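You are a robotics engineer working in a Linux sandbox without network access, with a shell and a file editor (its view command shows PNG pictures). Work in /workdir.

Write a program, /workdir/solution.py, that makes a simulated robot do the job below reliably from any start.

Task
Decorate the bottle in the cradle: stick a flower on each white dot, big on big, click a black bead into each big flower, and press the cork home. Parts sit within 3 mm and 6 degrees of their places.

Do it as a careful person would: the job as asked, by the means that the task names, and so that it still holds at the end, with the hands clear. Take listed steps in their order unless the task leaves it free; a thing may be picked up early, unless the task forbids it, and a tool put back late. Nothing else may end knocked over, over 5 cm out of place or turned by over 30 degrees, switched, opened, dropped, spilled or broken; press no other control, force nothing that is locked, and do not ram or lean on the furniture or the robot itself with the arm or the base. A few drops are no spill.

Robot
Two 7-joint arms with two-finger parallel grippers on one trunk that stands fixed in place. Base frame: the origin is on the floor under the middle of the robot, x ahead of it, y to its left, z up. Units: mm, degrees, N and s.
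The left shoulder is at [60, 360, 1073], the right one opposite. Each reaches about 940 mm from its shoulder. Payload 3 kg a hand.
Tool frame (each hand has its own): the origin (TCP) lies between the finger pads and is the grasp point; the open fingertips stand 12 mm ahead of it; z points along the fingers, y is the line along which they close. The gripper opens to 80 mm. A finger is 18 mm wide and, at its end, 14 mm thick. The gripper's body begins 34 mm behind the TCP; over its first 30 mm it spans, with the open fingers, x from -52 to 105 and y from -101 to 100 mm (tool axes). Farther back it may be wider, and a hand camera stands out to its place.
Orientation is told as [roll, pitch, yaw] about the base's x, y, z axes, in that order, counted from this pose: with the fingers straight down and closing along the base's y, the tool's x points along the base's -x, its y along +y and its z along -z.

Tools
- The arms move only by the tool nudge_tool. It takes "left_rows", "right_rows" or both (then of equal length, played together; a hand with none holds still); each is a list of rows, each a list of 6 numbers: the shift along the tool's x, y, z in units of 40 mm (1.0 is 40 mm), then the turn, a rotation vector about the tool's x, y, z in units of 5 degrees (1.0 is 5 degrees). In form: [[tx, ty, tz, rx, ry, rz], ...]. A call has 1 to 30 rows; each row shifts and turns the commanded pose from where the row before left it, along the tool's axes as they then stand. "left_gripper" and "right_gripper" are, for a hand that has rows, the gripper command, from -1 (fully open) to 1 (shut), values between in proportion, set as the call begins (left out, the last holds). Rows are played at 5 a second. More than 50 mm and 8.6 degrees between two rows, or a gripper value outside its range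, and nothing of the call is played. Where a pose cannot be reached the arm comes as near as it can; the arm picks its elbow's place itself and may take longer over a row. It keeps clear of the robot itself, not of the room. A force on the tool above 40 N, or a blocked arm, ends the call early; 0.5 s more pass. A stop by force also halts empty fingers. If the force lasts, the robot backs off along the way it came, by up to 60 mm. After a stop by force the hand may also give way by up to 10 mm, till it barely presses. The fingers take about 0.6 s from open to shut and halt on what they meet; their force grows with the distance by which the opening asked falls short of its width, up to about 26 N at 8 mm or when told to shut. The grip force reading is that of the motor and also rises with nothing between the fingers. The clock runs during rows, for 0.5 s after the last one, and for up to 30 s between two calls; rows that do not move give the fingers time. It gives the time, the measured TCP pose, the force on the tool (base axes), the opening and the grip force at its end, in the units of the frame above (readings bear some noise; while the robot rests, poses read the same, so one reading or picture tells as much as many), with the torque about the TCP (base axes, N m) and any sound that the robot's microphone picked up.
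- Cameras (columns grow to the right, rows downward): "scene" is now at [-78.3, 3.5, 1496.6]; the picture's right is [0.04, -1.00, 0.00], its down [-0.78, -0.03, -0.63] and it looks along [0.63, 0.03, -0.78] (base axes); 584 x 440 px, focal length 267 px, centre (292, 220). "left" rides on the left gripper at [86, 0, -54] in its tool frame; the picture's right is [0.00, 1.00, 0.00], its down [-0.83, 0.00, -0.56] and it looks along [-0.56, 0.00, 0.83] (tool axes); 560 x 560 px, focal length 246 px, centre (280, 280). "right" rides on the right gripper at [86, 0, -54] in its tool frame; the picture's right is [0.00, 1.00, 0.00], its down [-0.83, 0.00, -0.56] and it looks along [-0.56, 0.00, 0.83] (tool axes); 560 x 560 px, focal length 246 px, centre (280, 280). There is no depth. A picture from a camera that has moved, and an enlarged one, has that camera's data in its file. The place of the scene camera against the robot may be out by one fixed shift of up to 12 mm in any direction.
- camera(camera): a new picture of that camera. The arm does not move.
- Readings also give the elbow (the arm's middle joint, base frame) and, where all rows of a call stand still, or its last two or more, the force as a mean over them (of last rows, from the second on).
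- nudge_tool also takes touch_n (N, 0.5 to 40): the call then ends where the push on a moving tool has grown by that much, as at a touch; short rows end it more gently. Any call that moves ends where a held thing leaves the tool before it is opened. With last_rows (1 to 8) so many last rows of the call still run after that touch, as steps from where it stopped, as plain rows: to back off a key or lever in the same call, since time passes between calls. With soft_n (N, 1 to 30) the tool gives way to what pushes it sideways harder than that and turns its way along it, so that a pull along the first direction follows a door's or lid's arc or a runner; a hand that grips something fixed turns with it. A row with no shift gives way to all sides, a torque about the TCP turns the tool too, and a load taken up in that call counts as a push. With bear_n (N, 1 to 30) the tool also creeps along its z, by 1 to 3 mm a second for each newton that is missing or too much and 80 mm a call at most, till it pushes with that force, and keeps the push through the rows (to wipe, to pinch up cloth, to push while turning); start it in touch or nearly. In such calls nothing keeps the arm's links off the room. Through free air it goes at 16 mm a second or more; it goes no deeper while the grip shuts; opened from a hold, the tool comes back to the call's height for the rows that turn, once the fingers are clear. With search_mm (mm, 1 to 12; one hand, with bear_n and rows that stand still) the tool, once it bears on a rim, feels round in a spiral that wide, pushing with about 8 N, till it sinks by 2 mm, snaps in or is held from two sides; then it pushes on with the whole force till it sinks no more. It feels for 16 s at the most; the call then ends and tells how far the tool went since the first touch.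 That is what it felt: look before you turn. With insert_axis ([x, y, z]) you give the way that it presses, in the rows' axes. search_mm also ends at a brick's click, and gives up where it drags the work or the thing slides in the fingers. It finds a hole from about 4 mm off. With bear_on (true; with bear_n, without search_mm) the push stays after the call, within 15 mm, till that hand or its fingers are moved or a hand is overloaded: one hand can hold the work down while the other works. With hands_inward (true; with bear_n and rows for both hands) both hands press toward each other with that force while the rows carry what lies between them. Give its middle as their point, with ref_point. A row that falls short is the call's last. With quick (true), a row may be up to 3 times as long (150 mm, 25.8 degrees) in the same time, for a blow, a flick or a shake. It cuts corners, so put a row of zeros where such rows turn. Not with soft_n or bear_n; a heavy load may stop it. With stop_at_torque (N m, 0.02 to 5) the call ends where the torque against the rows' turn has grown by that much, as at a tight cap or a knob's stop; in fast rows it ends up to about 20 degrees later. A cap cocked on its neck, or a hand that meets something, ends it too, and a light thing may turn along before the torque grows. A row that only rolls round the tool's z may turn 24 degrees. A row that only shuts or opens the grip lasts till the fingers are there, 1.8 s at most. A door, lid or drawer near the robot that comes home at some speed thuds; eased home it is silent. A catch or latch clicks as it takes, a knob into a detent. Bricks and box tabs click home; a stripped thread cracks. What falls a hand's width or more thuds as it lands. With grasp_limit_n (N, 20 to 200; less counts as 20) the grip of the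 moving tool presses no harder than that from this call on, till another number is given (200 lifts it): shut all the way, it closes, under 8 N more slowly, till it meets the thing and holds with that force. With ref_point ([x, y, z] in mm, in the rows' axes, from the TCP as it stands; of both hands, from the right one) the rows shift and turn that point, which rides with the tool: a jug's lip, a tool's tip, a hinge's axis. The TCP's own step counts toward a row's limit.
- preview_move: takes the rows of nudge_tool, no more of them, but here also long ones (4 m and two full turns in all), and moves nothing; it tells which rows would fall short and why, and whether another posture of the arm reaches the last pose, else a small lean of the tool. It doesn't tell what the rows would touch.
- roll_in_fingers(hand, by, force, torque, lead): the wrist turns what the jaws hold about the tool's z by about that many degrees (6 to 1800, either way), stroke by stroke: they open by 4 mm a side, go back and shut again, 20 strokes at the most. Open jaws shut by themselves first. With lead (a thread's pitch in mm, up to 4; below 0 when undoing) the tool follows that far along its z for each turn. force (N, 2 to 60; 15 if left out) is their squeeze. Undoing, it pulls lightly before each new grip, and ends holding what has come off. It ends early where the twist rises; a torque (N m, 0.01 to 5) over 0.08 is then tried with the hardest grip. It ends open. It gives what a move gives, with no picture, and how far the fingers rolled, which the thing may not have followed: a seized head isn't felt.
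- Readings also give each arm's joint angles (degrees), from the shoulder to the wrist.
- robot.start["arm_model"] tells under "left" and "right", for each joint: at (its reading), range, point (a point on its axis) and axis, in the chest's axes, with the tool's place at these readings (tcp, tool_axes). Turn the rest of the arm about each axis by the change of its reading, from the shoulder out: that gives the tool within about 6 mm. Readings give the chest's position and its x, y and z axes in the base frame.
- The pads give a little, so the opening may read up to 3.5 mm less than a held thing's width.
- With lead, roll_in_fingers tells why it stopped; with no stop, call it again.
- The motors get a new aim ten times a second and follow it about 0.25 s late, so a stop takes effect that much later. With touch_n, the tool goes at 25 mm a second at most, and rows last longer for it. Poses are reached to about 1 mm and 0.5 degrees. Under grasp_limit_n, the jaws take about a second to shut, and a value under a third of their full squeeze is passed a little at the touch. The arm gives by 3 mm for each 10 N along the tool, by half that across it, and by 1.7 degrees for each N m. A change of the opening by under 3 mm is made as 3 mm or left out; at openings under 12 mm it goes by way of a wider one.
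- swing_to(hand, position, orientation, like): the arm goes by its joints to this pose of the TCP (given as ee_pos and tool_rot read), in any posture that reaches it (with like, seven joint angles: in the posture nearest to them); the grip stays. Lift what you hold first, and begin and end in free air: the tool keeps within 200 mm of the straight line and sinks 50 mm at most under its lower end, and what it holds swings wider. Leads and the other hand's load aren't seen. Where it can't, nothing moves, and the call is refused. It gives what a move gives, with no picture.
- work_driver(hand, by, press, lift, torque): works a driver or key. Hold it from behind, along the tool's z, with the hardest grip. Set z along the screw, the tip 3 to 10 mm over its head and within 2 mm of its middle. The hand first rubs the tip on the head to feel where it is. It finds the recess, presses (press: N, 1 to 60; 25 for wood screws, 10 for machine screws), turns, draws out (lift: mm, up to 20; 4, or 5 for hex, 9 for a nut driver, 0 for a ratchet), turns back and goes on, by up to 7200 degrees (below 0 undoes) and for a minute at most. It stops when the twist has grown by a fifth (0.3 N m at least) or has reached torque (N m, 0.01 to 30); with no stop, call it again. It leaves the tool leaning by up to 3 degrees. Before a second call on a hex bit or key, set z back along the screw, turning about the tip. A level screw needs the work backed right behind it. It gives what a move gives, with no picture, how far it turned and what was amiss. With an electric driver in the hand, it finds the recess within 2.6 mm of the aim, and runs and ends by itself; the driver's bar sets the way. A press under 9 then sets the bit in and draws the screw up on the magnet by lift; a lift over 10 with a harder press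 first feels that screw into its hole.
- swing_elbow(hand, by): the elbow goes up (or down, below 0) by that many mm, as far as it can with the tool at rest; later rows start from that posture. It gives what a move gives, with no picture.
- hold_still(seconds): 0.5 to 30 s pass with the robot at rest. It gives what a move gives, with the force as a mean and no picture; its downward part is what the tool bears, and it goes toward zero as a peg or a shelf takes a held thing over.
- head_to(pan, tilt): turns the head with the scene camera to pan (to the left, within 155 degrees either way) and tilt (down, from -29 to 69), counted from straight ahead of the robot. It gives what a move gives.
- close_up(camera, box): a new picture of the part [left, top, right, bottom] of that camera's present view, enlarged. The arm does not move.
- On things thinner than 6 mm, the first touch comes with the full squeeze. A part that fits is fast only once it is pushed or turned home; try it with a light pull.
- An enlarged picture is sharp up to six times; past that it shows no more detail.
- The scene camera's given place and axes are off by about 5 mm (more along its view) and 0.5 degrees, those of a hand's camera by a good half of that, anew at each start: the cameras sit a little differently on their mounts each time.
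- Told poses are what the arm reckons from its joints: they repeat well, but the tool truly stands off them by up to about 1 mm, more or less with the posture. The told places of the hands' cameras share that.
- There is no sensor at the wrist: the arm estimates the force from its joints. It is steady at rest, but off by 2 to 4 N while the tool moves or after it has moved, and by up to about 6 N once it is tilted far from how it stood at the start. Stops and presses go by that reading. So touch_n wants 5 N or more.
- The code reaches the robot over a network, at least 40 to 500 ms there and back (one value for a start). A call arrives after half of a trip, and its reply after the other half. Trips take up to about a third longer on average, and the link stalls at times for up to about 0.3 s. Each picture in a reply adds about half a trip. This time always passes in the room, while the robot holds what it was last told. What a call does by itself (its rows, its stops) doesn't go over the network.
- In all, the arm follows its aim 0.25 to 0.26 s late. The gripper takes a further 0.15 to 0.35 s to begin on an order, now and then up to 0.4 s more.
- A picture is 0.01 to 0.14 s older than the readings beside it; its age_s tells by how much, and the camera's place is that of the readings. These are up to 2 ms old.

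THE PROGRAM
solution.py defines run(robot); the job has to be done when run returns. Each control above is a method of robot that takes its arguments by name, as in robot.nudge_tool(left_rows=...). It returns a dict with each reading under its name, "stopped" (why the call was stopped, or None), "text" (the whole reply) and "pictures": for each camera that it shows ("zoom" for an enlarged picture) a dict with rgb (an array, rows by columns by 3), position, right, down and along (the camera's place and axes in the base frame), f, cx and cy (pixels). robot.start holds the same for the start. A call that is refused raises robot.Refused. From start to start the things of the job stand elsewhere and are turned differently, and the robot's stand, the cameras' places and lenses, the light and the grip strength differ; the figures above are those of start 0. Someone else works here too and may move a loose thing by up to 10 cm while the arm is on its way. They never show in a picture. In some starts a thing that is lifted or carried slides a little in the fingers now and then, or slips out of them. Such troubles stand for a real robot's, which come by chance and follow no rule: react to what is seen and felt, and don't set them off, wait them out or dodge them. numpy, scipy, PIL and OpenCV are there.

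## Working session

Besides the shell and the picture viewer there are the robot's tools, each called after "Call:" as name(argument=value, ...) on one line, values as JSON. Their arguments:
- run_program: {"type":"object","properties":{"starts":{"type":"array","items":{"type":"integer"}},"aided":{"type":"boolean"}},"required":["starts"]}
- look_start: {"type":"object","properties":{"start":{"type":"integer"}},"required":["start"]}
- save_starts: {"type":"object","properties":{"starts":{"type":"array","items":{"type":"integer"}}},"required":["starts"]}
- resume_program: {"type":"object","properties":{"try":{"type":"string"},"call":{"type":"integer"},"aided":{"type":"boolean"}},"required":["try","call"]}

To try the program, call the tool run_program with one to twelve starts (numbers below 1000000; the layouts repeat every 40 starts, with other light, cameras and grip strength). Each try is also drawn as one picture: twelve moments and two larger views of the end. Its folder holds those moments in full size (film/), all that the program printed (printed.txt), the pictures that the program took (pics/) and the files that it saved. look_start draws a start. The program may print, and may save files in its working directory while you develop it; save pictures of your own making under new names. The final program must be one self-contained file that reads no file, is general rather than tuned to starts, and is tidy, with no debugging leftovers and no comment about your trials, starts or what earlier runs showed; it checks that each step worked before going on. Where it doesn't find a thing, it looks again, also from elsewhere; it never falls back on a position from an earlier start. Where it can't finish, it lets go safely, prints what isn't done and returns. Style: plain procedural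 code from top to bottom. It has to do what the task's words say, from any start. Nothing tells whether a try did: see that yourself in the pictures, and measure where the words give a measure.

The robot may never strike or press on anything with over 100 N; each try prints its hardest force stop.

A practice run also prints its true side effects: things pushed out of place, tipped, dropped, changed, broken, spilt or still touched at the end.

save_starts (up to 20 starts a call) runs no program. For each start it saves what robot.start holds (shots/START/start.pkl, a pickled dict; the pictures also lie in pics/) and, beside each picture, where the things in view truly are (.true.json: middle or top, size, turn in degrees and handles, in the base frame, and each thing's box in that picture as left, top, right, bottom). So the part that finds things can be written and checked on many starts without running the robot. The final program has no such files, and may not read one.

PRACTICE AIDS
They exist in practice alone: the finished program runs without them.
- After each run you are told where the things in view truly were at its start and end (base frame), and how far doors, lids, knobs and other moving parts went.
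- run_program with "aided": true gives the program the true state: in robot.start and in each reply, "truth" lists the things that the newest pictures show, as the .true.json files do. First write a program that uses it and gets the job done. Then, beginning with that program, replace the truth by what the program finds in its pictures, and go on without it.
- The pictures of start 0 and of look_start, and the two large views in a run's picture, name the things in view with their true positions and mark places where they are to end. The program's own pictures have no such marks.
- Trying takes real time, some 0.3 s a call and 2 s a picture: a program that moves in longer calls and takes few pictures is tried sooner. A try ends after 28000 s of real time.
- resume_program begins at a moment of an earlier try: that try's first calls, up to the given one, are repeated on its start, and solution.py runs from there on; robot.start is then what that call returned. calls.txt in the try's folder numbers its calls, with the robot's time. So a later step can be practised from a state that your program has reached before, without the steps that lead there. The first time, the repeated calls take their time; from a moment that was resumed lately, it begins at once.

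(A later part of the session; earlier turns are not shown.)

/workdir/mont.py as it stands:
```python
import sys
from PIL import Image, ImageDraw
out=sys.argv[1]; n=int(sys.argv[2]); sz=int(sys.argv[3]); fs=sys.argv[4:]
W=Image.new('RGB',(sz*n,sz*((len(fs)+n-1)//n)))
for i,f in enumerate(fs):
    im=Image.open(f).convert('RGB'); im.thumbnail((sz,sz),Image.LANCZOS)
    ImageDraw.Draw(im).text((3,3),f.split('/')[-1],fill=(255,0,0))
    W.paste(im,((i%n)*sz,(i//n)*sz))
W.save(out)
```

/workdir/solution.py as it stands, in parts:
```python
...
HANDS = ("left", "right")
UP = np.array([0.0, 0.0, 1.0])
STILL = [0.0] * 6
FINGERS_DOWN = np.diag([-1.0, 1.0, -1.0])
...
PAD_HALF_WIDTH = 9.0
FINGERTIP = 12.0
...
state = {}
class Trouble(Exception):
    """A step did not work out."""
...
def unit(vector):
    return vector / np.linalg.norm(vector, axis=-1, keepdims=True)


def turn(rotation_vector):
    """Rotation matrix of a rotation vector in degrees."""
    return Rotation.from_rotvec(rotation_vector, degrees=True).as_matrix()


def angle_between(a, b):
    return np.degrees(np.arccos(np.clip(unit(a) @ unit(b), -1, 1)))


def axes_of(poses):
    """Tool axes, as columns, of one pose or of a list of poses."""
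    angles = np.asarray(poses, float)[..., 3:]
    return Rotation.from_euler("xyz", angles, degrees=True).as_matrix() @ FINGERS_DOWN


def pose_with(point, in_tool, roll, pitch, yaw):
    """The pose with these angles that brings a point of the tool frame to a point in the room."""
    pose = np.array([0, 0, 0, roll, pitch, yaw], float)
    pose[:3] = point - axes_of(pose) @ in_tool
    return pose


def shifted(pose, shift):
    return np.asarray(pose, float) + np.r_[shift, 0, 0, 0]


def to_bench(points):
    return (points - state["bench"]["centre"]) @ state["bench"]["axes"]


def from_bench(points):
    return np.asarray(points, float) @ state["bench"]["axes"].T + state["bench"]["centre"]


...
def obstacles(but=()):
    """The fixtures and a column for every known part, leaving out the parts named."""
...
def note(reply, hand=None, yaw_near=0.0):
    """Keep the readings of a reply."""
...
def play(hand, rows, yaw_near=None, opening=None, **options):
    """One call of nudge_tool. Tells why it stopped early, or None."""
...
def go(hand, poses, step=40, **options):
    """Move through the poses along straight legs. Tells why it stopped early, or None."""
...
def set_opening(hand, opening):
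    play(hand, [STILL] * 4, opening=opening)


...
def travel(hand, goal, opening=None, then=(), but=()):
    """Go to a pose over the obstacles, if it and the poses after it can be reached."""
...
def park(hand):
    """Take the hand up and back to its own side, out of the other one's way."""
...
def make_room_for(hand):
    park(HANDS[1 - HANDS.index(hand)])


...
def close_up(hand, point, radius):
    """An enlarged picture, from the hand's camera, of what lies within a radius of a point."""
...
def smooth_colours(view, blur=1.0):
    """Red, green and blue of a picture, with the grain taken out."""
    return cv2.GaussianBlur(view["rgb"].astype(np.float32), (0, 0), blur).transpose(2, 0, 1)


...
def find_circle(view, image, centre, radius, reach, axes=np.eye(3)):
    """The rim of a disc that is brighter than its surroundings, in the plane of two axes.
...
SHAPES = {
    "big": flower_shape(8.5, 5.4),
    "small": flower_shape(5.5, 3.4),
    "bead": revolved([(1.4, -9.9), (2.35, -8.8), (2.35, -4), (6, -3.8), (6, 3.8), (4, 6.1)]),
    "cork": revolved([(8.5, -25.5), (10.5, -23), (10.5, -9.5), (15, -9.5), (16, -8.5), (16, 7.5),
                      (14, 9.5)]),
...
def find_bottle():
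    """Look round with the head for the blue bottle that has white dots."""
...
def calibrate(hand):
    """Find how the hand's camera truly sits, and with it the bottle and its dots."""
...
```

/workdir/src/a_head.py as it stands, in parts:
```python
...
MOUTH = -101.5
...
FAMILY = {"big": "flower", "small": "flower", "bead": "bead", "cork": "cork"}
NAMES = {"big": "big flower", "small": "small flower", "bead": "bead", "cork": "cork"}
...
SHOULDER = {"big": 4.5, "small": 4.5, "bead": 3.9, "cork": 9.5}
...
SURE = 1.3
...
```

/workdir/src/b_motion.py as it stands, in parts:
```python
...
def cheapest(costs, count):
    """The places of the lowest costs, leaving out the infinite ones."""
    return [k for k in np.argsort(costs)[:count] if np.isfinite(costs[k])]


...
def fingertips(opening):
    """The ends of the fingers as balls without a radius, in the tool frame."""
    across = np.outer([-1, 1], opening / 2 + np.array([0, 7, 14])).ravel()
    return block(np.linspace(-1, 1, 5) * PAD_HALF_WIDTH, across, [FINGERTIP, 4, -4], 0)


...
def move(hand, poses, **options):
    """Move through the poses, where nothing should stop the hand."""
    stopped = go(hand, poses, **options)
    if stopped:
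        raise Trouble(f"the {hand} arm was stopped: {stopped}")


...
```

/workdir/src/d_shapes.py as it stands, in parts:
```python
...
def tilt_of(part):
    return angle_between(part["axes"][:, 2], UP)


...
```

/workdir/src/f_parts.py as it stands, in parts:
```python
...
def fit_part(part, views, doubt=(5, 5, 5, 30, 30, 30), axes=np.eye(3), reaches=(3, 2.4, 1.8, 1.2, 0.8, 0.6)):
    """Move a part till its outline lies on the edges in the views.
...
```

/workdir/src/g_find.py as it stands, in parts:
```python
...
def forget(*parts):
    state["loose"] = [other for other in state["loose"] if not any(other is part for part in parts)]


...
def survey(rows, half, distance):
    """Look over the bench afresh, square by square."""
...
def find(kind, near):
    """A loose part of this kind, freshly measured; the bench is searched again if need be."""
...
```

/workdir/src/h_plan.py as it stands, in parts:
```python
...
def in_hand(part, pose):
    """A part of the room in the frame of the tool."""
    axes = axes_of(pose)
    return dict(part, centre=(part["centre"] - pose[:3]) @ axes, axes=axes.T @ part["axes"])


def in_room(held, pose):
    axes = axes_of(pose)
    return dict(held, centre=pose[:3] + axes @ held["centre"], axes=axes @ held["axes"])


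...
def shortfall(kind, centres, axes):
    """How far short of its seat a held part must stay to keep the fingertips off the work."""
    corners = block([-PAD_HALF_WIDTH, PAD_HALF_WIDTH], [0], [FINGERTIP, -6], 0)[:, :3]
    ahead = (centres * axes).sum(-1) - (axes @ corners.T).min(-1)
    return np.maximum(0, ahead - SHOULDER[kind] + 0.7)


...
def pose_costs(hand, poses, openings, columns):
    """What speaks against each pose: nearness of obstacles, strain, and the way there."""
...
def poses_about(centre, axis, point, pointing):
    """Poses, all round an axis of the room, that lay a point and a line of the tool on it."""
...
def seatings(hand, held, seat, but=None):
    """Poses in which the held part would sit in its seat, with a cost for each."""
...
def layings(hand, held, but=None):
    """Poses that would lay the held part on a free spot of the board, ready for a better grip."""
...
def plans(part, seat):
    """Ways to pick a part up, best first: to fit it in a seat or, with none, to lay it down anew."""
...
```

```bash
cd /workdir; cat > src/i_act.py <<'EOF'
# ---------------------------------------------------------------- handling

def creep(hand, pose, touch):
    """Move slowly to a pose. Tells whether something was touched on the way."""
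    stopped = go(hand, [pose], step=1.5, touch_n=touch)
    if stopped and "touch" not in stopped:
        raise Trouble(f"the {hand} arm was stopped: {stopped}")
    return bool(stopped)


def rise(hand, height=25):
    """Lift the hand straight up."""
    move(hand, [shifted(state[hand]["pose"], UP * height)], step=12)


def let_go(hand):
    """Open the fingers a little, leave the part where it is, and lift the hand off it."""
    arm = state[hand]
    arm["held"] = None
    set_opening(hand, arm["opening"] + 7)
    rise(hand)


def check_grip(hand):
    held = state[hand]["held"]
    if state[hand]["opening"] < 0.6 * np.ptp(np.vstack(SHAPES[held["kind"]]), axis=0).min() + 2:
        state[hand]["held"] = None
        raise Trouble(f"the {NAMES[held['kind']]} is not between the fingers")


def pick(part, plan):
    """Take a part as planned. Tells whether the hand could get there."""
    hand, pose = plan["hand"], plan["pose"]
    make_room_for(hand)
    if not travel(hand, shifted(pose, UP * 30), plan["opening"] + 8, [pose]):
        return False
    seen = fit_part(part, [close_up(hand, part["centre"], 32)], (3, 3, 0.5, 1, 1, 3))
    log('hover', seen)  # DEV
    forget(part)
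    if seen["match"] < 0.6 * part["match"]:
        raise Trouble(f"the {NAMES[part['kind']]} is no longer where it was")
    pose = shifted(pose, seen["centre"] - part["centre"])
    move(hand, [shifted(pose, UP * 14)], opening=plan["opening"])
    move(hand, [shifted(pose, UP * 6)], step=4)
    if creep(hand, pose, 7) and state[hand]["pose"][2] > pose[2] + 2:
        raise Trouble(f"the fingers did not get round the {NAMES[part['kind']]}")
    held = in_hand(seen, state[hand]["pose"])
    print('   at grip', (state[hand]["pose"] - pose).round(1))  # DEV
    play(hand, [STILL] * 6, opening=0)
    state[hand]["held"] = dict(held, centre=held["centre"] * [1, 0, 1])
    check_grip(hand)
    rise(hand)
    check_grip(hand)
    return True


def lay_down(hand):
    """Lay the held part on a free spot of the board."""
    held = state[hand]["held"]
    poses, costs = layings(hand, held)
    for k in cheapest(costs, 12):
        if travel(hand, shifted(poses[k], UP * 20), then=[poses[k]]):
            check_grip(hand)
            move(hand, [shifted(poses[k], UP * 6)], step=5)
            creep(hand, poses[k], 6)
            laid = in_room(held, state[hand]["pose"])
            let_go(hand)
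            state["loose"].append({"kind": held["kind"], "centre": laid["centre"], "axes": laid["axes"], "sure": 2})
            return state["loose"][-1]
    raise Trouble(f"there is no way to lay the {NAMES[held['kind']]} down")


def fetch(kind, seat):
    """Get a part into a grip from which it can be fitted, laying it down anew where needed."""
    near = seat["centre"]
    for _ in range(6):
        part = find(kind, near)
        state["last seen"] = part["centre"]
        for plan in plans(part, seat)[:6]:
            log('plan', part, plan)  # DEV
            if pick(part, plan):
                return plan["hand"]
        for plan in plans(part, None)[:8]:
            log('stage', part, plan)  # DEV
            if pick(part, plan):
                near = state["last seen"] = lay_down(plan["hand"])["centre"]
                break
        else:
            raise Trouble(f"the {NAMES[kind]} cannot be gripped where it lies")
    raise Trouble(f"the {NAMES[kind]} would not lie well for a grip")


def look_at_held(hand, view):
    """Measure again how the held part sits between the pads."""
    arm = state[hand]
    check_grip(hand)
    held = arm["held"]
    pointing = unit(held["axes"][:, 2] * [1, 0, 1])
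    frame = np.c_[np.cross([0, 1, 0], pointing), [0, 1, 0], pointing]
    square = Rotation.align_vectors([pointing], [held["axes"][:, 2]])[0].as_matrix() @ held["axes"]
    fits = [fit_part(in_room(dict(held, axes=turn(pointing * spin) @ square), arm["pose"]), [view],
                     (2, 0.3, 1, 0.5, 2, 15), axes_of(arm["pose"]) @ frame)
            for spin in ((0, -20, 20) if FAMILY[held["kind"]] == "flower" else (0,))]
    seen = max(fits, key=lambda fit: fit["match"])
    log('held', seen, was=held, now=in_hand(seen, arm["pose"]))  # DEV
    if seen["match"] < 0.45:
        raise Trouble(f"the {NAMES[held['kind']]} does not sit well in the fingers")
    arm["held"] = in_hand(seen, arm["pose"])


def seated(hand, seat, like):
    """The pose, nearest in its angles to a given one, that has the held part in its seat."""
    held = state[hand]["held"]
    pointing = unit(held["axes"][:, 2] * [1, 0, 1])
    tool = axes_of(like)
    tool = Rotation.align_vectors([seat["axis"]], [tool @ pointing])[0].as_matrix() @ tool
    angles = Rotation.from_matrix(tool @ FINGERS_DOWN).as_euler("xyz", degrees=True)
    angles[2] += 360 * round((like[5] - angles[2]) / 360)
    height = SHOULDER[held["kind"]] + shortfall(held["kind"], held["centre"], pointing)
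    return pose_with(seat["centre"] + seat["axis"] * height, held["centre"], *angles)


def bring(hand, seat):
    """Carry the held part to where the camera sees it and its seat. Gives the seated pose."""
    poses, costs = seatings(hand, state[hand]["held"], seat)
    for k in cheapest(costs, 15):
        over = shifted(poses[k], seat["axis"] * 22)
        hover = shifted(over, -14 * axes_of(over)[:, 2] * (1 if seat["axis"][2] > 0.5 else 0))
        if travel(hand, hover, then=[over, poses[k]]):
            return poses[k]
    raise Trouble(f"the {hand} hand cannot bring the {NAMES[state[hand]['held']['kind']]} to its place")


def push(hand, direction, force, seconds):
    """Press on from a touch till the force is reached, hold it, and ease off again.

    Gives the point that the tool had reached under the force.
    """
    arm = state[hand]
    step = direction @ axes_of(arm["pose"]) / 40
    gone = 0.0
    while gone < 30:
        missing = force + (arm["force"] - arm["idle force"]) @ direction
        print('     push %.1f' % gone, arm["pose"][:3].round(1), (arm["force"] - arm["idle force"]).round(1))  # DEV
        if missing < 1.5:
            break
        more = float(np.clip(missing / 6, 0.6, 2.5))
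        gone += more
        if play(hand, [[*(step * more / 2), 0, 0, 0]] * 2 + [STILL] * 2):
            return arm["pose"][:3]
    state["robot"].hold_still(seconds=seconds)
    reached = arm["pose"][:3]
    play(hand, [[*(-step * gone / 4), 0, 0, 0]] * 4)
    return reached


def press(hand, point, direction, force, seconds, but=None):
    """Press on a point with the shut fingertips. Gives how far past the point they came."""
    arm = state[hand]
    poses, costs, tips = [], [], []
    for lean in (0, -15, 15, -30, 30, 45, 60, 75, -60, -75):
        pointing = turn([0, lean, 0]) @ UP
        tip = np.array([PAD_HALF_WIDTH * np.sign(pointing[0].round(3)), 0, FINGERTIP])
        ways = poses_about(point - direction, direction, tip, pointing)
        if len(ways):
            poses += list(ways)
            tips += [tip] * len(ways)
            costs += list(pose_costs(hand, ways, 0, obstacles(but)) + abs(lean) / 30 + np.abs(ways[:, 3]) / 15)
    for k in cheapest(costs, 15):
        if travel(hand, shifted(poses[k], -14 * direction), 0, [poses[k]]):
            move(hand, [shifted(poses[k], -5 * direction)], step=3)
            arm["idle force"] = arm["force"]
            print('   press pose', poses[k].round(1))  # DEV
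            if not creep(hand, shifted(poses[k], 9 * direction), 6):
                raise Trouble("the fingertips met nothing to press on")
            reached = push(hand, direction, force, seconds)
            depth = (reached + axes_of(poses[k]) @ tips[k] - point) @ direction
            move(hand, [shifted(poses[k], -14 * direction)], step=8)
            return depth
    raise Trouble(f"the {hand} hand cannot reach the place to press")


EOF
cat > src/j_job.py <<'EOF'
# ---------------------------------------------------------------- the job

def dot_for(hand, dot):
    """This hand's own measure of a dot."""
    return min(state[hand]["dots"], key=lambda own: np.linalg.norm(own["centre"] - dot["centre"]))


def stick_flower(dot):
    kind = "big" if dot["radius"] > 8.5 else "small"
    hand = fetch(kind, {"centre": dot["centre"], "axis": UP})
    arm = state[hand]
    seat = {"centre": dot_for(hand, dot)["centre"], "axis": UP}
    pose = bring(hand, seat)
    state["last seen"] = seat["centre"]
    look_at_held(hand, close_up(hand, in_room(arm["held"], arm["pose"])["centre"], 20))
    view = close_up(hand, seat["centre"], 20)
    centre, radius, seen = find_circle(view, smooth_colours(view)[0], seat["centre"], dot["radius"], 4)
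    print('   dot', (centre - seat["centre"]).round(1), round(radius, 1), round(seen, 2))  # DEV
    if seen < 0.5 or abs(radius - dot["radius"]) > 1:
        raise Trouble("the dot is not where it was")
    seat["centre"] = centre
    pose = seated(hand, seat, pose)
    for _ in range(3):
        move(hand, [shifted(pose, UP * 20), shifted(pose, UP * 9)], step=8)
        move(hand, [shifted(pose, UP * 4)], step=3)
        touched = creep(hand, shifted(pose, -4 * UP), 6)
        check_grip(hand)
        flower = in_room(arm["held"], arm["pose"])
        flower["centre"][2] = centre[2] + SHOULDER[kind]
        flower = fit_part(flower, [close_up(hand, flower["centre"], 20)], (2, 2, 0.1, 1, 1, 5))
        miss = (flower["centre"] - centre) * [1, 1, 0]
        log('contact', flower, touched=touched, off=(arm["pose"] - pose).round(1), miss=miss.round(1))  # DEV
        if np.linalg.norm(miss) < 1.2:
            break
        pose = shifted(pose, (arm["pose"][:3] - pose[:3]) * [1, 1, 0] - miss)
        rise(hand, 8)
    let_go(hand)
    flower["sure"] = 9
    state["placed"].append(flower)
    depth = press(hand, flower["centre"] + UP * SHOULDER[kind], -UP, 20, 3)
    print('   pressed', round(depth, 1))  # DEV
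    dot["flower"] = flower


def click_bead(dot):
    flower = dot["flower"]
    seat = {"centre": flower["centre"] + UP * SHOULDER["big"], "axis": UP}
    hand = fetch("bead", seat)
    arm = state[hand]
    pose = bring(hand, seat)
    state["last seen"] = seat["centre"]
    look_at_held(hand, close_up(hand, in_room(arm["held"], arm["pose"])["centre"], 14))
    view = close_up(hand, seat["centre"], 20)
    flower = fit_part(flower, [view], (3, 3, 0.3, 0.5, 0.5, 5))
    centre, radius, seen = find_circle(view, -smooth_colours(view)[1], flower["centre"] + UP * SHOULDER["big"], 2.8, 1.2)
    log('hole', flower, off=(centre - flower["centre"]).round(2), r=round(radius, 2), seen=seen)  # DEV
    seat["centre"] = centre
    pose = seated(hand, seat, pose)
    move(hand, [shifted(pose, UP * 22), shifted(pose, UP * 13)], step=8)
    move(hand, [shifted(pose, UP * 7)], step=3)
    print('   over', (arm["pose"] - pose).round(1), pose.round(), 'short', shortfall("bead", arm["held"]["centre"], arm["held"]["axes"][:, 2]))  # DEV
    close_up(hand, seat["centre"], 20)  # DEV
    touched = creep(hand, pose, 6)
    print('   in', touched, (arm["pose"] - pose).round(1), arm["force"])  # DEV
    close_up(hand, seat["centre"], 20); truth('bead', centre)  # DEV
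    let_go(hand)
    close_up(hand, seat["centre"], 20); truth('bead', centre)  # DEV
    bead = {"kind": "bead", "centre": centre + UP * SHOULDER["bead"], "axes": np.eye(3), "sure": 9}
    state["placed"].append(bead)
    depth = press(hand, bead["centre"] + UP * 9, -UP, 30, 1)
    print('   pressed', round(depth - 3, 1))  # DEV
    close_up(hand, seat["centre"], 20); truth('bead', centre)  # DEV


def fit_cork():
    along = state["bench"]["axes"][:, 0]
    seat = {"centre": from_bench([MOUTH, 0, 0]), "axis": -along}
    hand = fetch("cork", seat)
    arm = state[hand]
    seat = {"centre": from_bench([MOUTH, 0, 0]), "axis": -state["bench"]["axes"][:, 0]}
    pose = bring(hand, seat)
    look_at_held(hand, close_up(hand, in_room(arm["held"], arm["pose"])["centre"], 34))
    close_up(hand, seat["centre"], 30)  # DEV
    pose = seated(hand, seat, pose)
    move(hand, [shifted(pose, seat["axis"] * 18)], step=3)
    touched = creep(hand, pose, 12)
    print('   in', touched, ((arm["pose"] - pose)[:3] @ state["bench"]["axes"]).round(1), arm["force"])  # DEV
    close_up(hand, seat["centre"], 40); truth('cork', seat["centre"])  # DEV
    cork = in_room(arm["held"], arm["pose"])
    let_go(hand)
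    close_up(hand, seat["centre"], 40); truth('cork', seat["centre"])  # DEV
    cork["sure"] = 9
    state["placed"].append(cork)
    depth = press(hand, cork["centre"] + seat["axis"] * 9.5, -seat["axis"], 30, 1, cork)
    print('   pressed', round(depth, 1))  # DEV
    rise(hand, 30); close_up(hand, seat["centre"], 40); truth('cork', seat["centre"])  # DEV


def prepare(robot):
    """Find the bottle, calibrate the hands' cameras on it, and look over the bench."""
    state.clear()
    state.update(robot=robot, loose=[], placed=[])
    for hand in HANDS:
        state[hand] = {"pose": np.zeros(6), "mount": np.zeros(9), "held": None}
    note(robot.start)
    for hand in HANDS:
        park(hand)
    state["bench"] = find_bottle()
    state["hands"] = [hand for hand in HANDS if calibrate(hand)]
    survey([-40], 150, 330)


EOF
cat > dev/tools.py <<'EOF'
import pickle, time
TR=[]; NP=[0]
TN={'big resin flower':'big','small resin flower':'small','centre bead':'bead','bottle cork':'cork','stem-painted bottle':'bottle','flower project board':'board'}
def spy(robot):
    for name in ('camera','close_up'):
        def f(_g=getattr(robot,name),**k):
            r=_g(**k); NP[0]+=1
            if r.get('truth'): TR[:]=r['truth']
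            return r
        setattr(robot,name,f)
def true_near(kind,c):
    T=[t for t in TR if FAMILY.get(TN.get(t['name']),TN.get(t['name']))==FAMILY.get(kind,kind)]
    return min(T,key=lambda t:np.linalg.norm(np.array(t['centre'])-c)) if T else None
def truth(kind,c):
    t=true_near(kind,c)
    if t: print('   TRUE',kind,((np.array(t['centre'])-c)@state['bench']['axes']).round(1),'tilt',t['tilt'],'yaw',t['yaw'])
def log(tag,part,plan=None,was=None,now=None,**k):
    s='  %s p%d %s %s tilt %.0f m %.2f'%(tag,NP[0],part['kind'],to_bench(part['centre']).round().astype(int),tilt_of(part),part.get('match',0))
    t=true_near(part['kind'],part['centre'])
    if plan:
        s='  %s %s %s op %d cost %.1f c %s'%(tag,plan['hand'],plan['pose'].round().astype(int),plan['opening'],plan['cost'],in_hand(part,plan['pose'])['centre'].round(1))
    elif t: s+=' err %s tt %d'%((part['centre']-part['axes'][:,2]*{'bead':2,'cork':8}.get(part['kind'],0)-t['centre']).round(1),t['tilt'])
    if was: s+=' c %s d %s dang %.1f'%(now['centre'].round(1),(now['centre']-was['centre']).round(1),angle_between(now['axes'][:,2],was['axes'][:,2]))
    print(s,*['%s %s'%kv for kv in k.items()])
def heard(r):
    for key in r:
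        if 'sound' in key or 'hear' in key:
            if r[key]: print('   SOUND',key,r[key])
    if r['stopped'] and 'touch' not in r['stopped']: print('   STOP',r['stopped'])
    if r['stopped'] and not state.get('told'): state['told']=1; print('   first stop:',r['stopped'], list(r))
EOF
cat > dev/ex8.py <<'EOF'
def run(robot):
    spy(robot); t0=time.time()
    prepare(robot)
    print('loose',[(p['kind'],to_bench(p['centre'])[:2].round().tolist()) for p in state['loose'] if p['sure']>SURE])
    dots=sorted(state[state['hands'][0]]['dots'],key=lambda d:-d['radius'])
    print('FLOWER'); stick_flower(dots[0])
    print('BEAD'); click_bead(dots[0])
    print('CORK'); fit_cork()
    print('real',round(time.time()-t0))
EOF
cat > mk.sh <<'EOF'
#!/bin/bash
cd /workdir; cat src/[a-j]_*.py dev/tools.py dev/$1.py > solution.py; python3 -m pyflakes solution.py 2>/dev/null; python3 -m py_compile solution.py
EOF
chmod +x mk.sh; ./mk.sh ex8
```

```text
(no output)
```

Call:
run_program(starts=[0], aided=true)

```text
start 0: the program crashed; ended at 116 s after 73 calls; force stops 0; side effects: fb big2 is still touched; picture: runs/015_start0/film.png
truly, at the start (base frame, mm): big resin flower middle [434.0, 65.0, 773.0], turned -110.0 degrees; big resin flower middle [834.0, -210.0, 764.0], turned -100.0 degrees; big resin flower middle [586.0, -82.0, 773.0], turned 13.0 degrees; small resin flower middle [520.0, 219.0, 773.0], turned -60.0 degrees; small resin flower middle [628.0, -184.0, 773.0], turned 162.0 degrees; small resin flower middle [747.0, -103.0, 775.0], turned 62.0 degrees; centre bead middle [475.0, 232.0, 775.0], turned -119.0 degrees; centre bead middle [486.0, -60.0, 775.0], turned 107.0 degrees; bottle cork middle [408.0, 234.0,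 785.0], turned -134.0 degrees; fan vanes middle [715.0, 474.0, 959.0], turned to 0.0 degrees (shut 0.0, open 180.0); stem-painted bottle middle [560.0, 76.0, 791.0], turned 45.0 degrees; test card middle [537.0, 340.0, 760.0], turned -40.0 degrees; flower project board middle [559.0, 36.0, 776.0], turned -45.0 degrees; banding wheel plate middle [785.0, 304.0, 809.0], turned to -0.0 degrees (shut 0.0, open 180.0); money plant middle [860.0, 74.0, 842.0], turned -45.0 degrees; banding wheel middle [785.0, 304.0, 777.0], turned -45.0 degrees
truly, at the end (base frame, mm): big resin flower middle [434.0, 65.0, 773.0], turned -110.0 degrees; big resin flower middle [834.0, -210.0, 764.0], turned -100.0 degrees; big resin flower middle [578.0, 49.0, 818.0], turned 36.0 degrees; small resin flower middle [520.0, 219.0, 773.0], turned -60.0 degrees; small resin flower middle [628.0, -184.0, 773.0], turned 162.0 degrees; small resin flower middle [747.0, -103.0, 775.0], turned 62.0 degrees; centre bead middle [475.0, 232.0, 775.0], turned -119.0 degrees; centre bead middle [486.0, -60.0, 775.0], turned 107.0 degrees; bottle cork middle [408.0, 234.0, 785.0], turned -134.0 degrees; stem-painted bottle middle [560.0, 76.0, 791.0], turned 45.0 degrees; flower project board middle [559.0, 36.0, 776.0], turned -45.0 degrees; money plant middle [860.0, 74.0, 842.0], turned -45.0 degrees; plant jar middle [841.0, 74.0, 804.0], turned -45.0 degrees; test card middle [537.0, 340.0, 760.0], turned -40.0 degrees; banding wheel plate middle [785.0, 304.0, 809.0], turned to -0.0 degrees (shut 0.0, open 180.0); banding wheel middle [785.0, 304.0, 777.0], turned -45.0 degrees
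truly, parts that move: fan vanes turns from 0 (shut) to 180 (open) degrees: 0 at the start, 0 to 0 on the way, 0 at the end; banding wheel plate turns from 0 (shut) to 180 (open) degrees: -0 at the start, -0 to -0 on the way, -0 at the end; ink pad lid turns from 0 (shut) to 150 (open) degrees: -0 at the start, -0 to -0 on the way, -0 at the end
.09 -0.17] res 0.07 n 22 True bench [560.2  76.1 790.4] yaw -44.93 misfit 0.59
right mount [-1.05 -2.02  1.55  0.39 -0.18 -0.13 -1.03  0.35  1.36] res 0.11 n 19 True bench [559.9  76.4 790.3] yaw -44.96 misfit 0.99
loose [('big', [-81.0, -96.0]), ('bead', [-171.0, 50.0]), ('bead', [-166.0, -171.0]), ('cork', [-223.0, 7.0]), ('big', [131.0, -94.0]), ('small', [-129.0, 73.0]), ('small', [232.0, -136.0]), ('small', [260.0, 5.0]), ('bead', [45.0, -150.0]), ('big', [397.0, -9.0])]
FLOWER
  fit p18 big [131 -94 -17] tilt 2 m 0.82 err [ 0.4 -0.3  0.4] tt 0
  plan right [586 -83 782   0   0 -41] op 33 cost 2.0 c [0.  0.8 8.7]
  hover p19 big [131 -94 -17] tilt 0 m 0.88 err [ 0.4 -0.2  0.4] tt 0
   at grip [-0.1  0.7  0.1  0.3  0.2 -0.1]
  held p20 big [33 -8 62] tilt 1 m 0.85 err [ 0.7  0.8 -0.3] tt 0 c [-0.7  0.   8.6] d [-0.   0.  -0.1] dang 1.2
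   dot [0.6 0.4 0. ] 10.7 1.0
   STOP stopped in row 5 (right hand): the force on the tool changed by as much as was asked; the commanded pose now lies on the row's line, as far along as the tool got
   first stop: stopped in row 5 (right hand): the force on the tool changed by as much as was asked; the commanded pose now lies on the row's line, as far along as the tool got ['stopped', 'text', 't', 'left_ee_pos', 'left_tool_rot', 'left_wrist_force', 'left_wrist_torque', 'left_opening', 'left_gripper_force', 'left_joint angles', 'left_elbow', 'right_ee_pos', 'right_tool_rot', 'right_wrist_force', 'right_wrist_torque', 'right_opening', 'right_gripper_force', 'right_joint angles', 'right_elbow', "right joints allow a turn about the tool's z of", 'chest position', 'chest axes', 'head pan, tilt', 'stopped in row 5 (right hand)', 'truth', 'pictures']
Traceback (most recent call last):
  File "solution.py", line 1519, in run
    print('FLOWER'); stick_flower(dots[0])
                     ~~~~~~~~~~~~^^^^^^^^^
  File "solution.py", line 1397, in stick_flower
    touched = creep(hand, shifted(pose, -4 * UP), 6)
  File "solution.py", line 1196, in creep
    raise Trouble(f"the {hand} arm was stopped: {stopped}")
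<run_path>.Trouble: the right arm was stopped: stopped in row 5 (right hand): the force on the tool changed by as much as was asked; the commanded pose now lies on the row's line, as far along as the tool got
```

```bash
cd /workdir; sed -i 's/"touch" not in stopped/"as much as was asked" not in stopped/' src/i_act.py; sed -i "s/'touch' not in r/'as much as was asked' not in r/; /first stop/d" dev/tools.py; python3 - <<'EOF'
s=open('/workdir/dev/tools.py').read()
s=s.replace("""    for key in r:
        if 'sound' in key or 'hear' in key:
            if r[key]: print('   SOUND',key,r[key])
""","""    for line in r['text'].splitlines():
        if any(w in line for w in ('sound','hear','click','thud','microphone')): print('   SOUND',line[:100])
""")
open('/workdir/dev/tools.py','w').write(s)
EOF
./mk.sh ex8; wc -l src/*
```

```text
   60 src/a_head.py
  301 src/b_motion.py
  125 src/c_vision.py
   80 src/d_shapes.py
  152 src/e_bottle.py
  101 src/f_parts.py
  206 src/g_find.py
  164 src/h_plan.py
  182 src/i_act.py
  112 src/j_job.py
 1483 total
```

Call:
run_program(starts=[0], aided=true)

```text
start 0: the program crashed; ended at 260 s after 157 calls; force stops 0; side effects: fb cork is still touched; picture: runs/016_start0/film.png
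truly, at the start (base frame, mm): big resin flower middle [434.0, 65.0, 773.0], turned -110.0 degrees; big resin flower middle [834.0, -210.0, 764.0], turned -100.0 degrees; big resin flower middle [586.0, -82.0, 773.0], turned 13.0 degrees; small resin flower middle [520.0, 219.0, 773.0], turned -60.0 degrees; small resin flower middle [628.0, -184.0, 773.0], turned 162.0 degrees; small resin flower middle [747.0, -103.0, 775.0], turned 62.0 degrees; centre bead middle [475.0, 232.0, 775.0], turned -119.0 degrees; centre bead middle [486.0, -60.0, 775.0], turned 107.0 degrees; bottle cork middle [408.0, 234.0, 785.0], turned -134.0 degrees; fan vanes middle [715.0, 474.0, 959.0], turned to 0.0 degrees (shut 0.0, open 180.0); stem-painted bottle middle [560.0, 76.0, 791.0], turned 45.0 degrees; test card middle [537.0, 340.0, 760.0], turned -40.0 degrees; flower project board middle [559.0, 36.0, 776.0], turned -45.0 degrees; banding wheel plate middle [785.0, 304.0, 809.0], turned to -0.0 degrees (shut 0.0, open 180.0); money plant middle [860.0, 74.0, 842.0], turned -45.0 degrees; banding wheel middle [785.0, 304.0, 777.0], turned -45.0 degrees
truly, at the end (base frame, mm): big resin flower middle [435.0, 65.0, 773.0], turned -110.0 degrees; big resin flower middle [834.0, -210.0, 764.0], turned -100.0 degrees; big resin flower middle [579.0, 49.0, 817.0], turned 36.0 degrees; small resin flower middle [521.0, 219.0, 773.0], turned -60.0 degrees; small resin flower middle [628.0, -184.0, 773.0], turned 162.0 degrees; small resin flower middle [747.0, -103.0, 775.0], turned 62.0 degrees; centre bead middle [475.0, 232.0, 775.0], turned -119.0 degrees; centre bead middle [579.0, 49.0, 825.0], turned -148.0 degrees; bottle cork middle [472.0, 165.0, 791.0], turned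 -140.0 degrees; stem-painted bottle middle [562.0, 76.0, 791.0], turned 45.0 degrees; flower project board middle [559.0, 36.0, 776.0], turned -45.0 degrees; test card middle [537.0, 340.0, 760.0], turned -40.0 degrees; banding wheel plate middle [785.0, 304.0, 809.0], turned to -0.0 degrees (shut 0.0, open 180.0); banding wheel middle [785.0, 304.0, 777.0], turned -45.0 degrees; rubber stamp middle [396.0, 679.0, 856.0], turned -35.0 degrees; money plant middle [860.0, 74.0, 842.0], turned -45.0 degrees
truly, parts that move: fan vanes turns from 0 (shut) to 180 (open) degrees: 0 at the start, 0 to 0 on the way, 0 at the end; banding wheel plate turns from 0 (shut) to 180 (open) degrees: -0 at the start, -0 to -0 on the way, -0 at the end; ink pad lid turns from 0 (shut) to 150 (open) degrees: -0 at the start, -0 to -0 on the way, -0 at the end; fan speed dial turns from 0 (shut) to 120 (open) degrees: 0 at the start, 0 to 0 on the way, 0 at the end
1] op 19 cost 5.0 c [-5.3  0.   9.4]
  hover p25 bead [  44 -148  -17] tilt 90 m 0.81 err [-0.9 -0.1  0. ] tt 90
   at grip [-0.1 -0.6  0.3  0.1  0.2 -0. ]
  held p26 bead [ 31 -21  61] tilt 1 m 0.67 err [-0.8 -0.9  0.5] tt 2 c [-4.2 -0.2  8.8] d [ 0.9 -0.2 -0.8] dang 8.6
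  hole p27 big [32 -7 26] tilt 1 m 0.36 err [-0.3 -0.   0.6] tt 0 off [-0.01 -0.12  4.5 ] r 2.3 seen 0.5166666666666667
   over [ 0.1 -0.1  6.6  1.4  0.2  1.4] [ 572.   43.  834.    0.   81. -138.] short 2.021956644721275
   in False [ 0.2 -0.2  0.2 -0.3 -0.  -0.3] [-0.2 -1.   1.8]
   TRUE bead [0.1 0.3 3.9] tilt 2 yaw -147.0
   TRUE bead [0.1 0.3 3.9] tilt 0 yaw -147.0
   press pose [ 577.7   48.9  848.     0.     0.  -138. ]
     push 0.0 [577.8  48.8 846.2] [ 0.5 -0.8  0.1]
     push 2.5 [578.1  48.6 846.1] [ 0.3 -0.8  2.7]
     push 5.0 [578.2  48.6 845.9] [ 0.3 -0.8  8.2]
     push 7.5 [578.5  48.3 845.8] [-1.1  0.2 12.5]
   SOUND heard: snap
     push 10.0 [578.2  48.4 845. ] [-3.5  1.7 15.7]
     push 12.4 [578.4  48.1 845. ] [-5.3  4.3 21.8]
     push 13.8 [578.6  48.  844.8] [-5.3  2.6 23.4]
     push 14.8 [578.8  47.9 844.8] [-6.   3.4 25.7]
     push 15.6 [578.8  47.7 844.7] [-4.5  3.4 27. ]
     push 16.2 [578.9  47.7 844.7] [-4.2  3.2 26.9]
     push 16.8 [579.   47.5 844.7] [-5.   3.8 29.1]
   pressed -0.7
   TRUE bead [0.8 1.  2.9] tilt 0 yaw -148.0
CORK
  fit p33 cork [-226    5   -6] tilt 89 m 0.68 err [-0.3 -0.4  0.5] tt 90
  plan right [403 239 788   0   0 135] op 37 cost 4.0 c [0. 0. 2.]
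  hover p34 cork [-226    5   -6] tilt 90 m 0.90 err [-0.1 -0.1  0.5] tt 90
   at grip [ 0.1  0.2  0.1 -0.2 -0.2  0. ]
  held p35 cork [-133    0    1] tilt 90 m 0.10 err [-0.4 -0.2  0.9] tt 90 c [0.1 0.1 2.1] d [0.  0.1 0.1] dang 0.0
Traceback (most recent call last):
  File "solution.py", line 1519, in run
    print('CORK'); fit_cork()
                   ~~~~~~~~^^
  File "solution.py", line 1453, in fit_cork
    look_at_held(hand, close_up(hand, in_room(arm["held"], arm["pose"])["centre"], 34))
    ~~~~~~~~~~~~^^^^^^^^^^^^^^^^^^^^^^^^^^^^^^^^^^^^^^^^^^^^^^^^^^^^^^^^^^^^^^^^^^^^^^^
  File "solution.py", line 1296, in look_at_held
    raise Trouble(f"the {NAMES[held['kind']]} does not sit well in the fingers")
<run_path>.Trouble: the cork does not sit well in the fingers
```

```bash
cd /workdir; tail -n +8 $(ls -d runs/* | tail -1)/printed.txt | cut -c1-220
```

```text
   at grip [ 0.3 -0.5 -0.3  0.1  0.2 -0.2]
  held p20 big [32 -8 63] tilt 1 m 0.84 err [ 0.3 -0.1 -0.1] tt 0 c [0.  0.  7.9] d [-0.5  0.   0. ] dang 1.1
   dot [0.2 0.3 0. ] 10.7 1.0
  contact p22 big [32 -7 26] tilt 1 m 0.73 err [ 0.8 -0.6 -0.3] tt 0 touched True off [ 0.8  0.3 -0.1 -0.3  0.  -0. ] miss [0.4 0.2 0. ]
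   press pose [577.8  48.4 835.2   0.    0.  -12. ]
     push 0.0 [578.2  48.4 834.5] [ 0.4 -0.4  0. ]
     push 2.5 [578.2  48.5 834.5] [-0.8 -1.4  4.1]
     push 5.0 [578.3  48.6 834.4] [-2.5 -3.   9.7]
     push 6.7 [578.5  48.9 834.4] [-4.2 -4.3 14.4]
     push 7.7 [578.5  49.  834.5] [-3.5 -3.8 13.8]
     push 8.7 [578.5  49.2 834.5] [-2.3 -4.3 15.6]
     push 9.4 [578.7  49.2 834.5] [-1.7 -2.2 16.8]
     push 10.0 [578.7  49.2 834.5] [-2.2 -2.7 18.8]
   pressed -0.3
BEAD
  fit p24 bead [  45 -147  -16] tilt 92 m 0.91 err [ 0.  -0.3  0.1] tt 90
solution.py:1182: UserWarning: Gimbal lock detected. Setting third angle to zero since it is not possible to uniquely determine all angles.
  ends = seatings(hand, held, seat, part) if seat else layings(hand, held, part)
  plan left [ 495  -59  783    0  -10 -171] op 19 cost 5.0 c [-5.3  0.   9.4]
  hover p25 bead [  44 -148  -17] tilt 90 m 0.81 err [-0.9 -0.1  0. ] tt 90
   at grip [-0.1 -0.6  0.3  0.1  0.2 -0. ]
  held p26 bead [ 31 -21  61] tilt 1 m 0.67 err [-0.8 -0.9  0.5] tt 2 c [-4.2 -0.2  8.8] d [ 0.9 -0.2 -0.8] dang 8.6
  hole p27 big [32 -7 26] tilt 1 m 0.36 err [-0.3 -0.   0.6] tt 0 off [-0.01 -0.12  4.5 ] r 2.3 seen 0.5166666666666667
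   over [ 0.1 -0.1  6.6  1.4  0.2  1.4] [ 572.   43.  834.    0.   81. -138.] short 2.021956644721275
   in False [ 0.2 -0.2  0.2 -0.3 -0.  -0.3] [-0.2 -1.   1.8]
   TRUE bead [0.1 0.3 3.9] tilt 2 yaw -147.0
   TRUE bead [0.1 0.3 3.9] tilt 0 yaw -147.0
   press pose [ 577.7   48.9  848.     0.     0.  -138. ]
     push 0.0 [577.8  48.8 846.2] [ 0.5 -0.8  0.1]
     push 2.5 [578.1  48.6 846.1] [ 0.3 -0.8  2.7]
     push 5.0 [578.2  48.6 845.9] [ 0.3 -0.8  8.2]
     push 7.5 [578.5  48.3 845.8] [-1.1  0.2 12.5]
   SOUND heard: snap
     push 10.0 [578.2  48.4 845. ] [-3.5  1.7 15.7]
     push 12.4 [578.4  48.1 845. ] [-5.3  4.3 21.8]
     push 13.8 [578.6  48.  844.8] [-5.3  2.6 23.4]
     push 14.8 [578.8  47.9 844.8] [-6.   3.4 25.7]
     push 15.6 [578.8  47.7 844.7] [-4.5  3.4 27. ]
     push 16.2 [578.9  47.7 844.7] [-4.2  3.2 26.9]
     push 16.8 [579.   47.5 844.7] [-5.   3.8 29.1]
   pressed -0.7
   TRUE bead [0.8 1.  2.9] tilt 0 yaw -148.0
CORK
  fit p33 cork [-226    5   -6] tilt 89 m 0.68 err [-0.3 -0.4  0.5] tt 90
  plan right [403 239 788   0   0 135] op 37 cost 4.0 c [0. 0. 2.]
  hover p34 cork [-226    5   -6] tilt 90 m 0.90 err [-0.1 -0.1  0.5] tt 90
   at grip [ 0.1  0.2  0.1 -0.2 -0.2  0. ]
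  held p35 cork [-133    0    1] tilt 90 m 0.10 err [-0.4 -0.2  0.9] tt 90 c [0.1 0.1 2.1] d [0.  0.1 0.1] dang 0.0
Traceback (most recent call last):
  File "solution.py", line 1519, in run
    print('CORK'); fit_cork()
                   ~~~~~~~~^^
  File "solution.py", line 1453, in fit_cork
    look_at_held(hand, close_up(hand, in_room(arm["held"], arm["pose"])["centre"], 34))
    ~~~~~~~~~~~~^^^^^^^^^^^^^^^^^^^^^^^^^^^^^^^^^^^^^^^^^^^^^^^^^^^^^^^^^^^^^^^^^^^^^^^
  File "solution.py", line 1296, in look_at_held
    raise Trouble(f"the {NAMES[held['kind']]} does not sit well in the fingers")
<run_path>.Trouble: the cork does not sit well in the fingers
```

```bash
cd /workdir/runs/016_start0/pics; python3 ../../../mont.py /tmp/a.png 5 340 $(ls *zoom.png | tail -17 | sed -n '2,4p;7,17p' )
```

```text
(no output)
```

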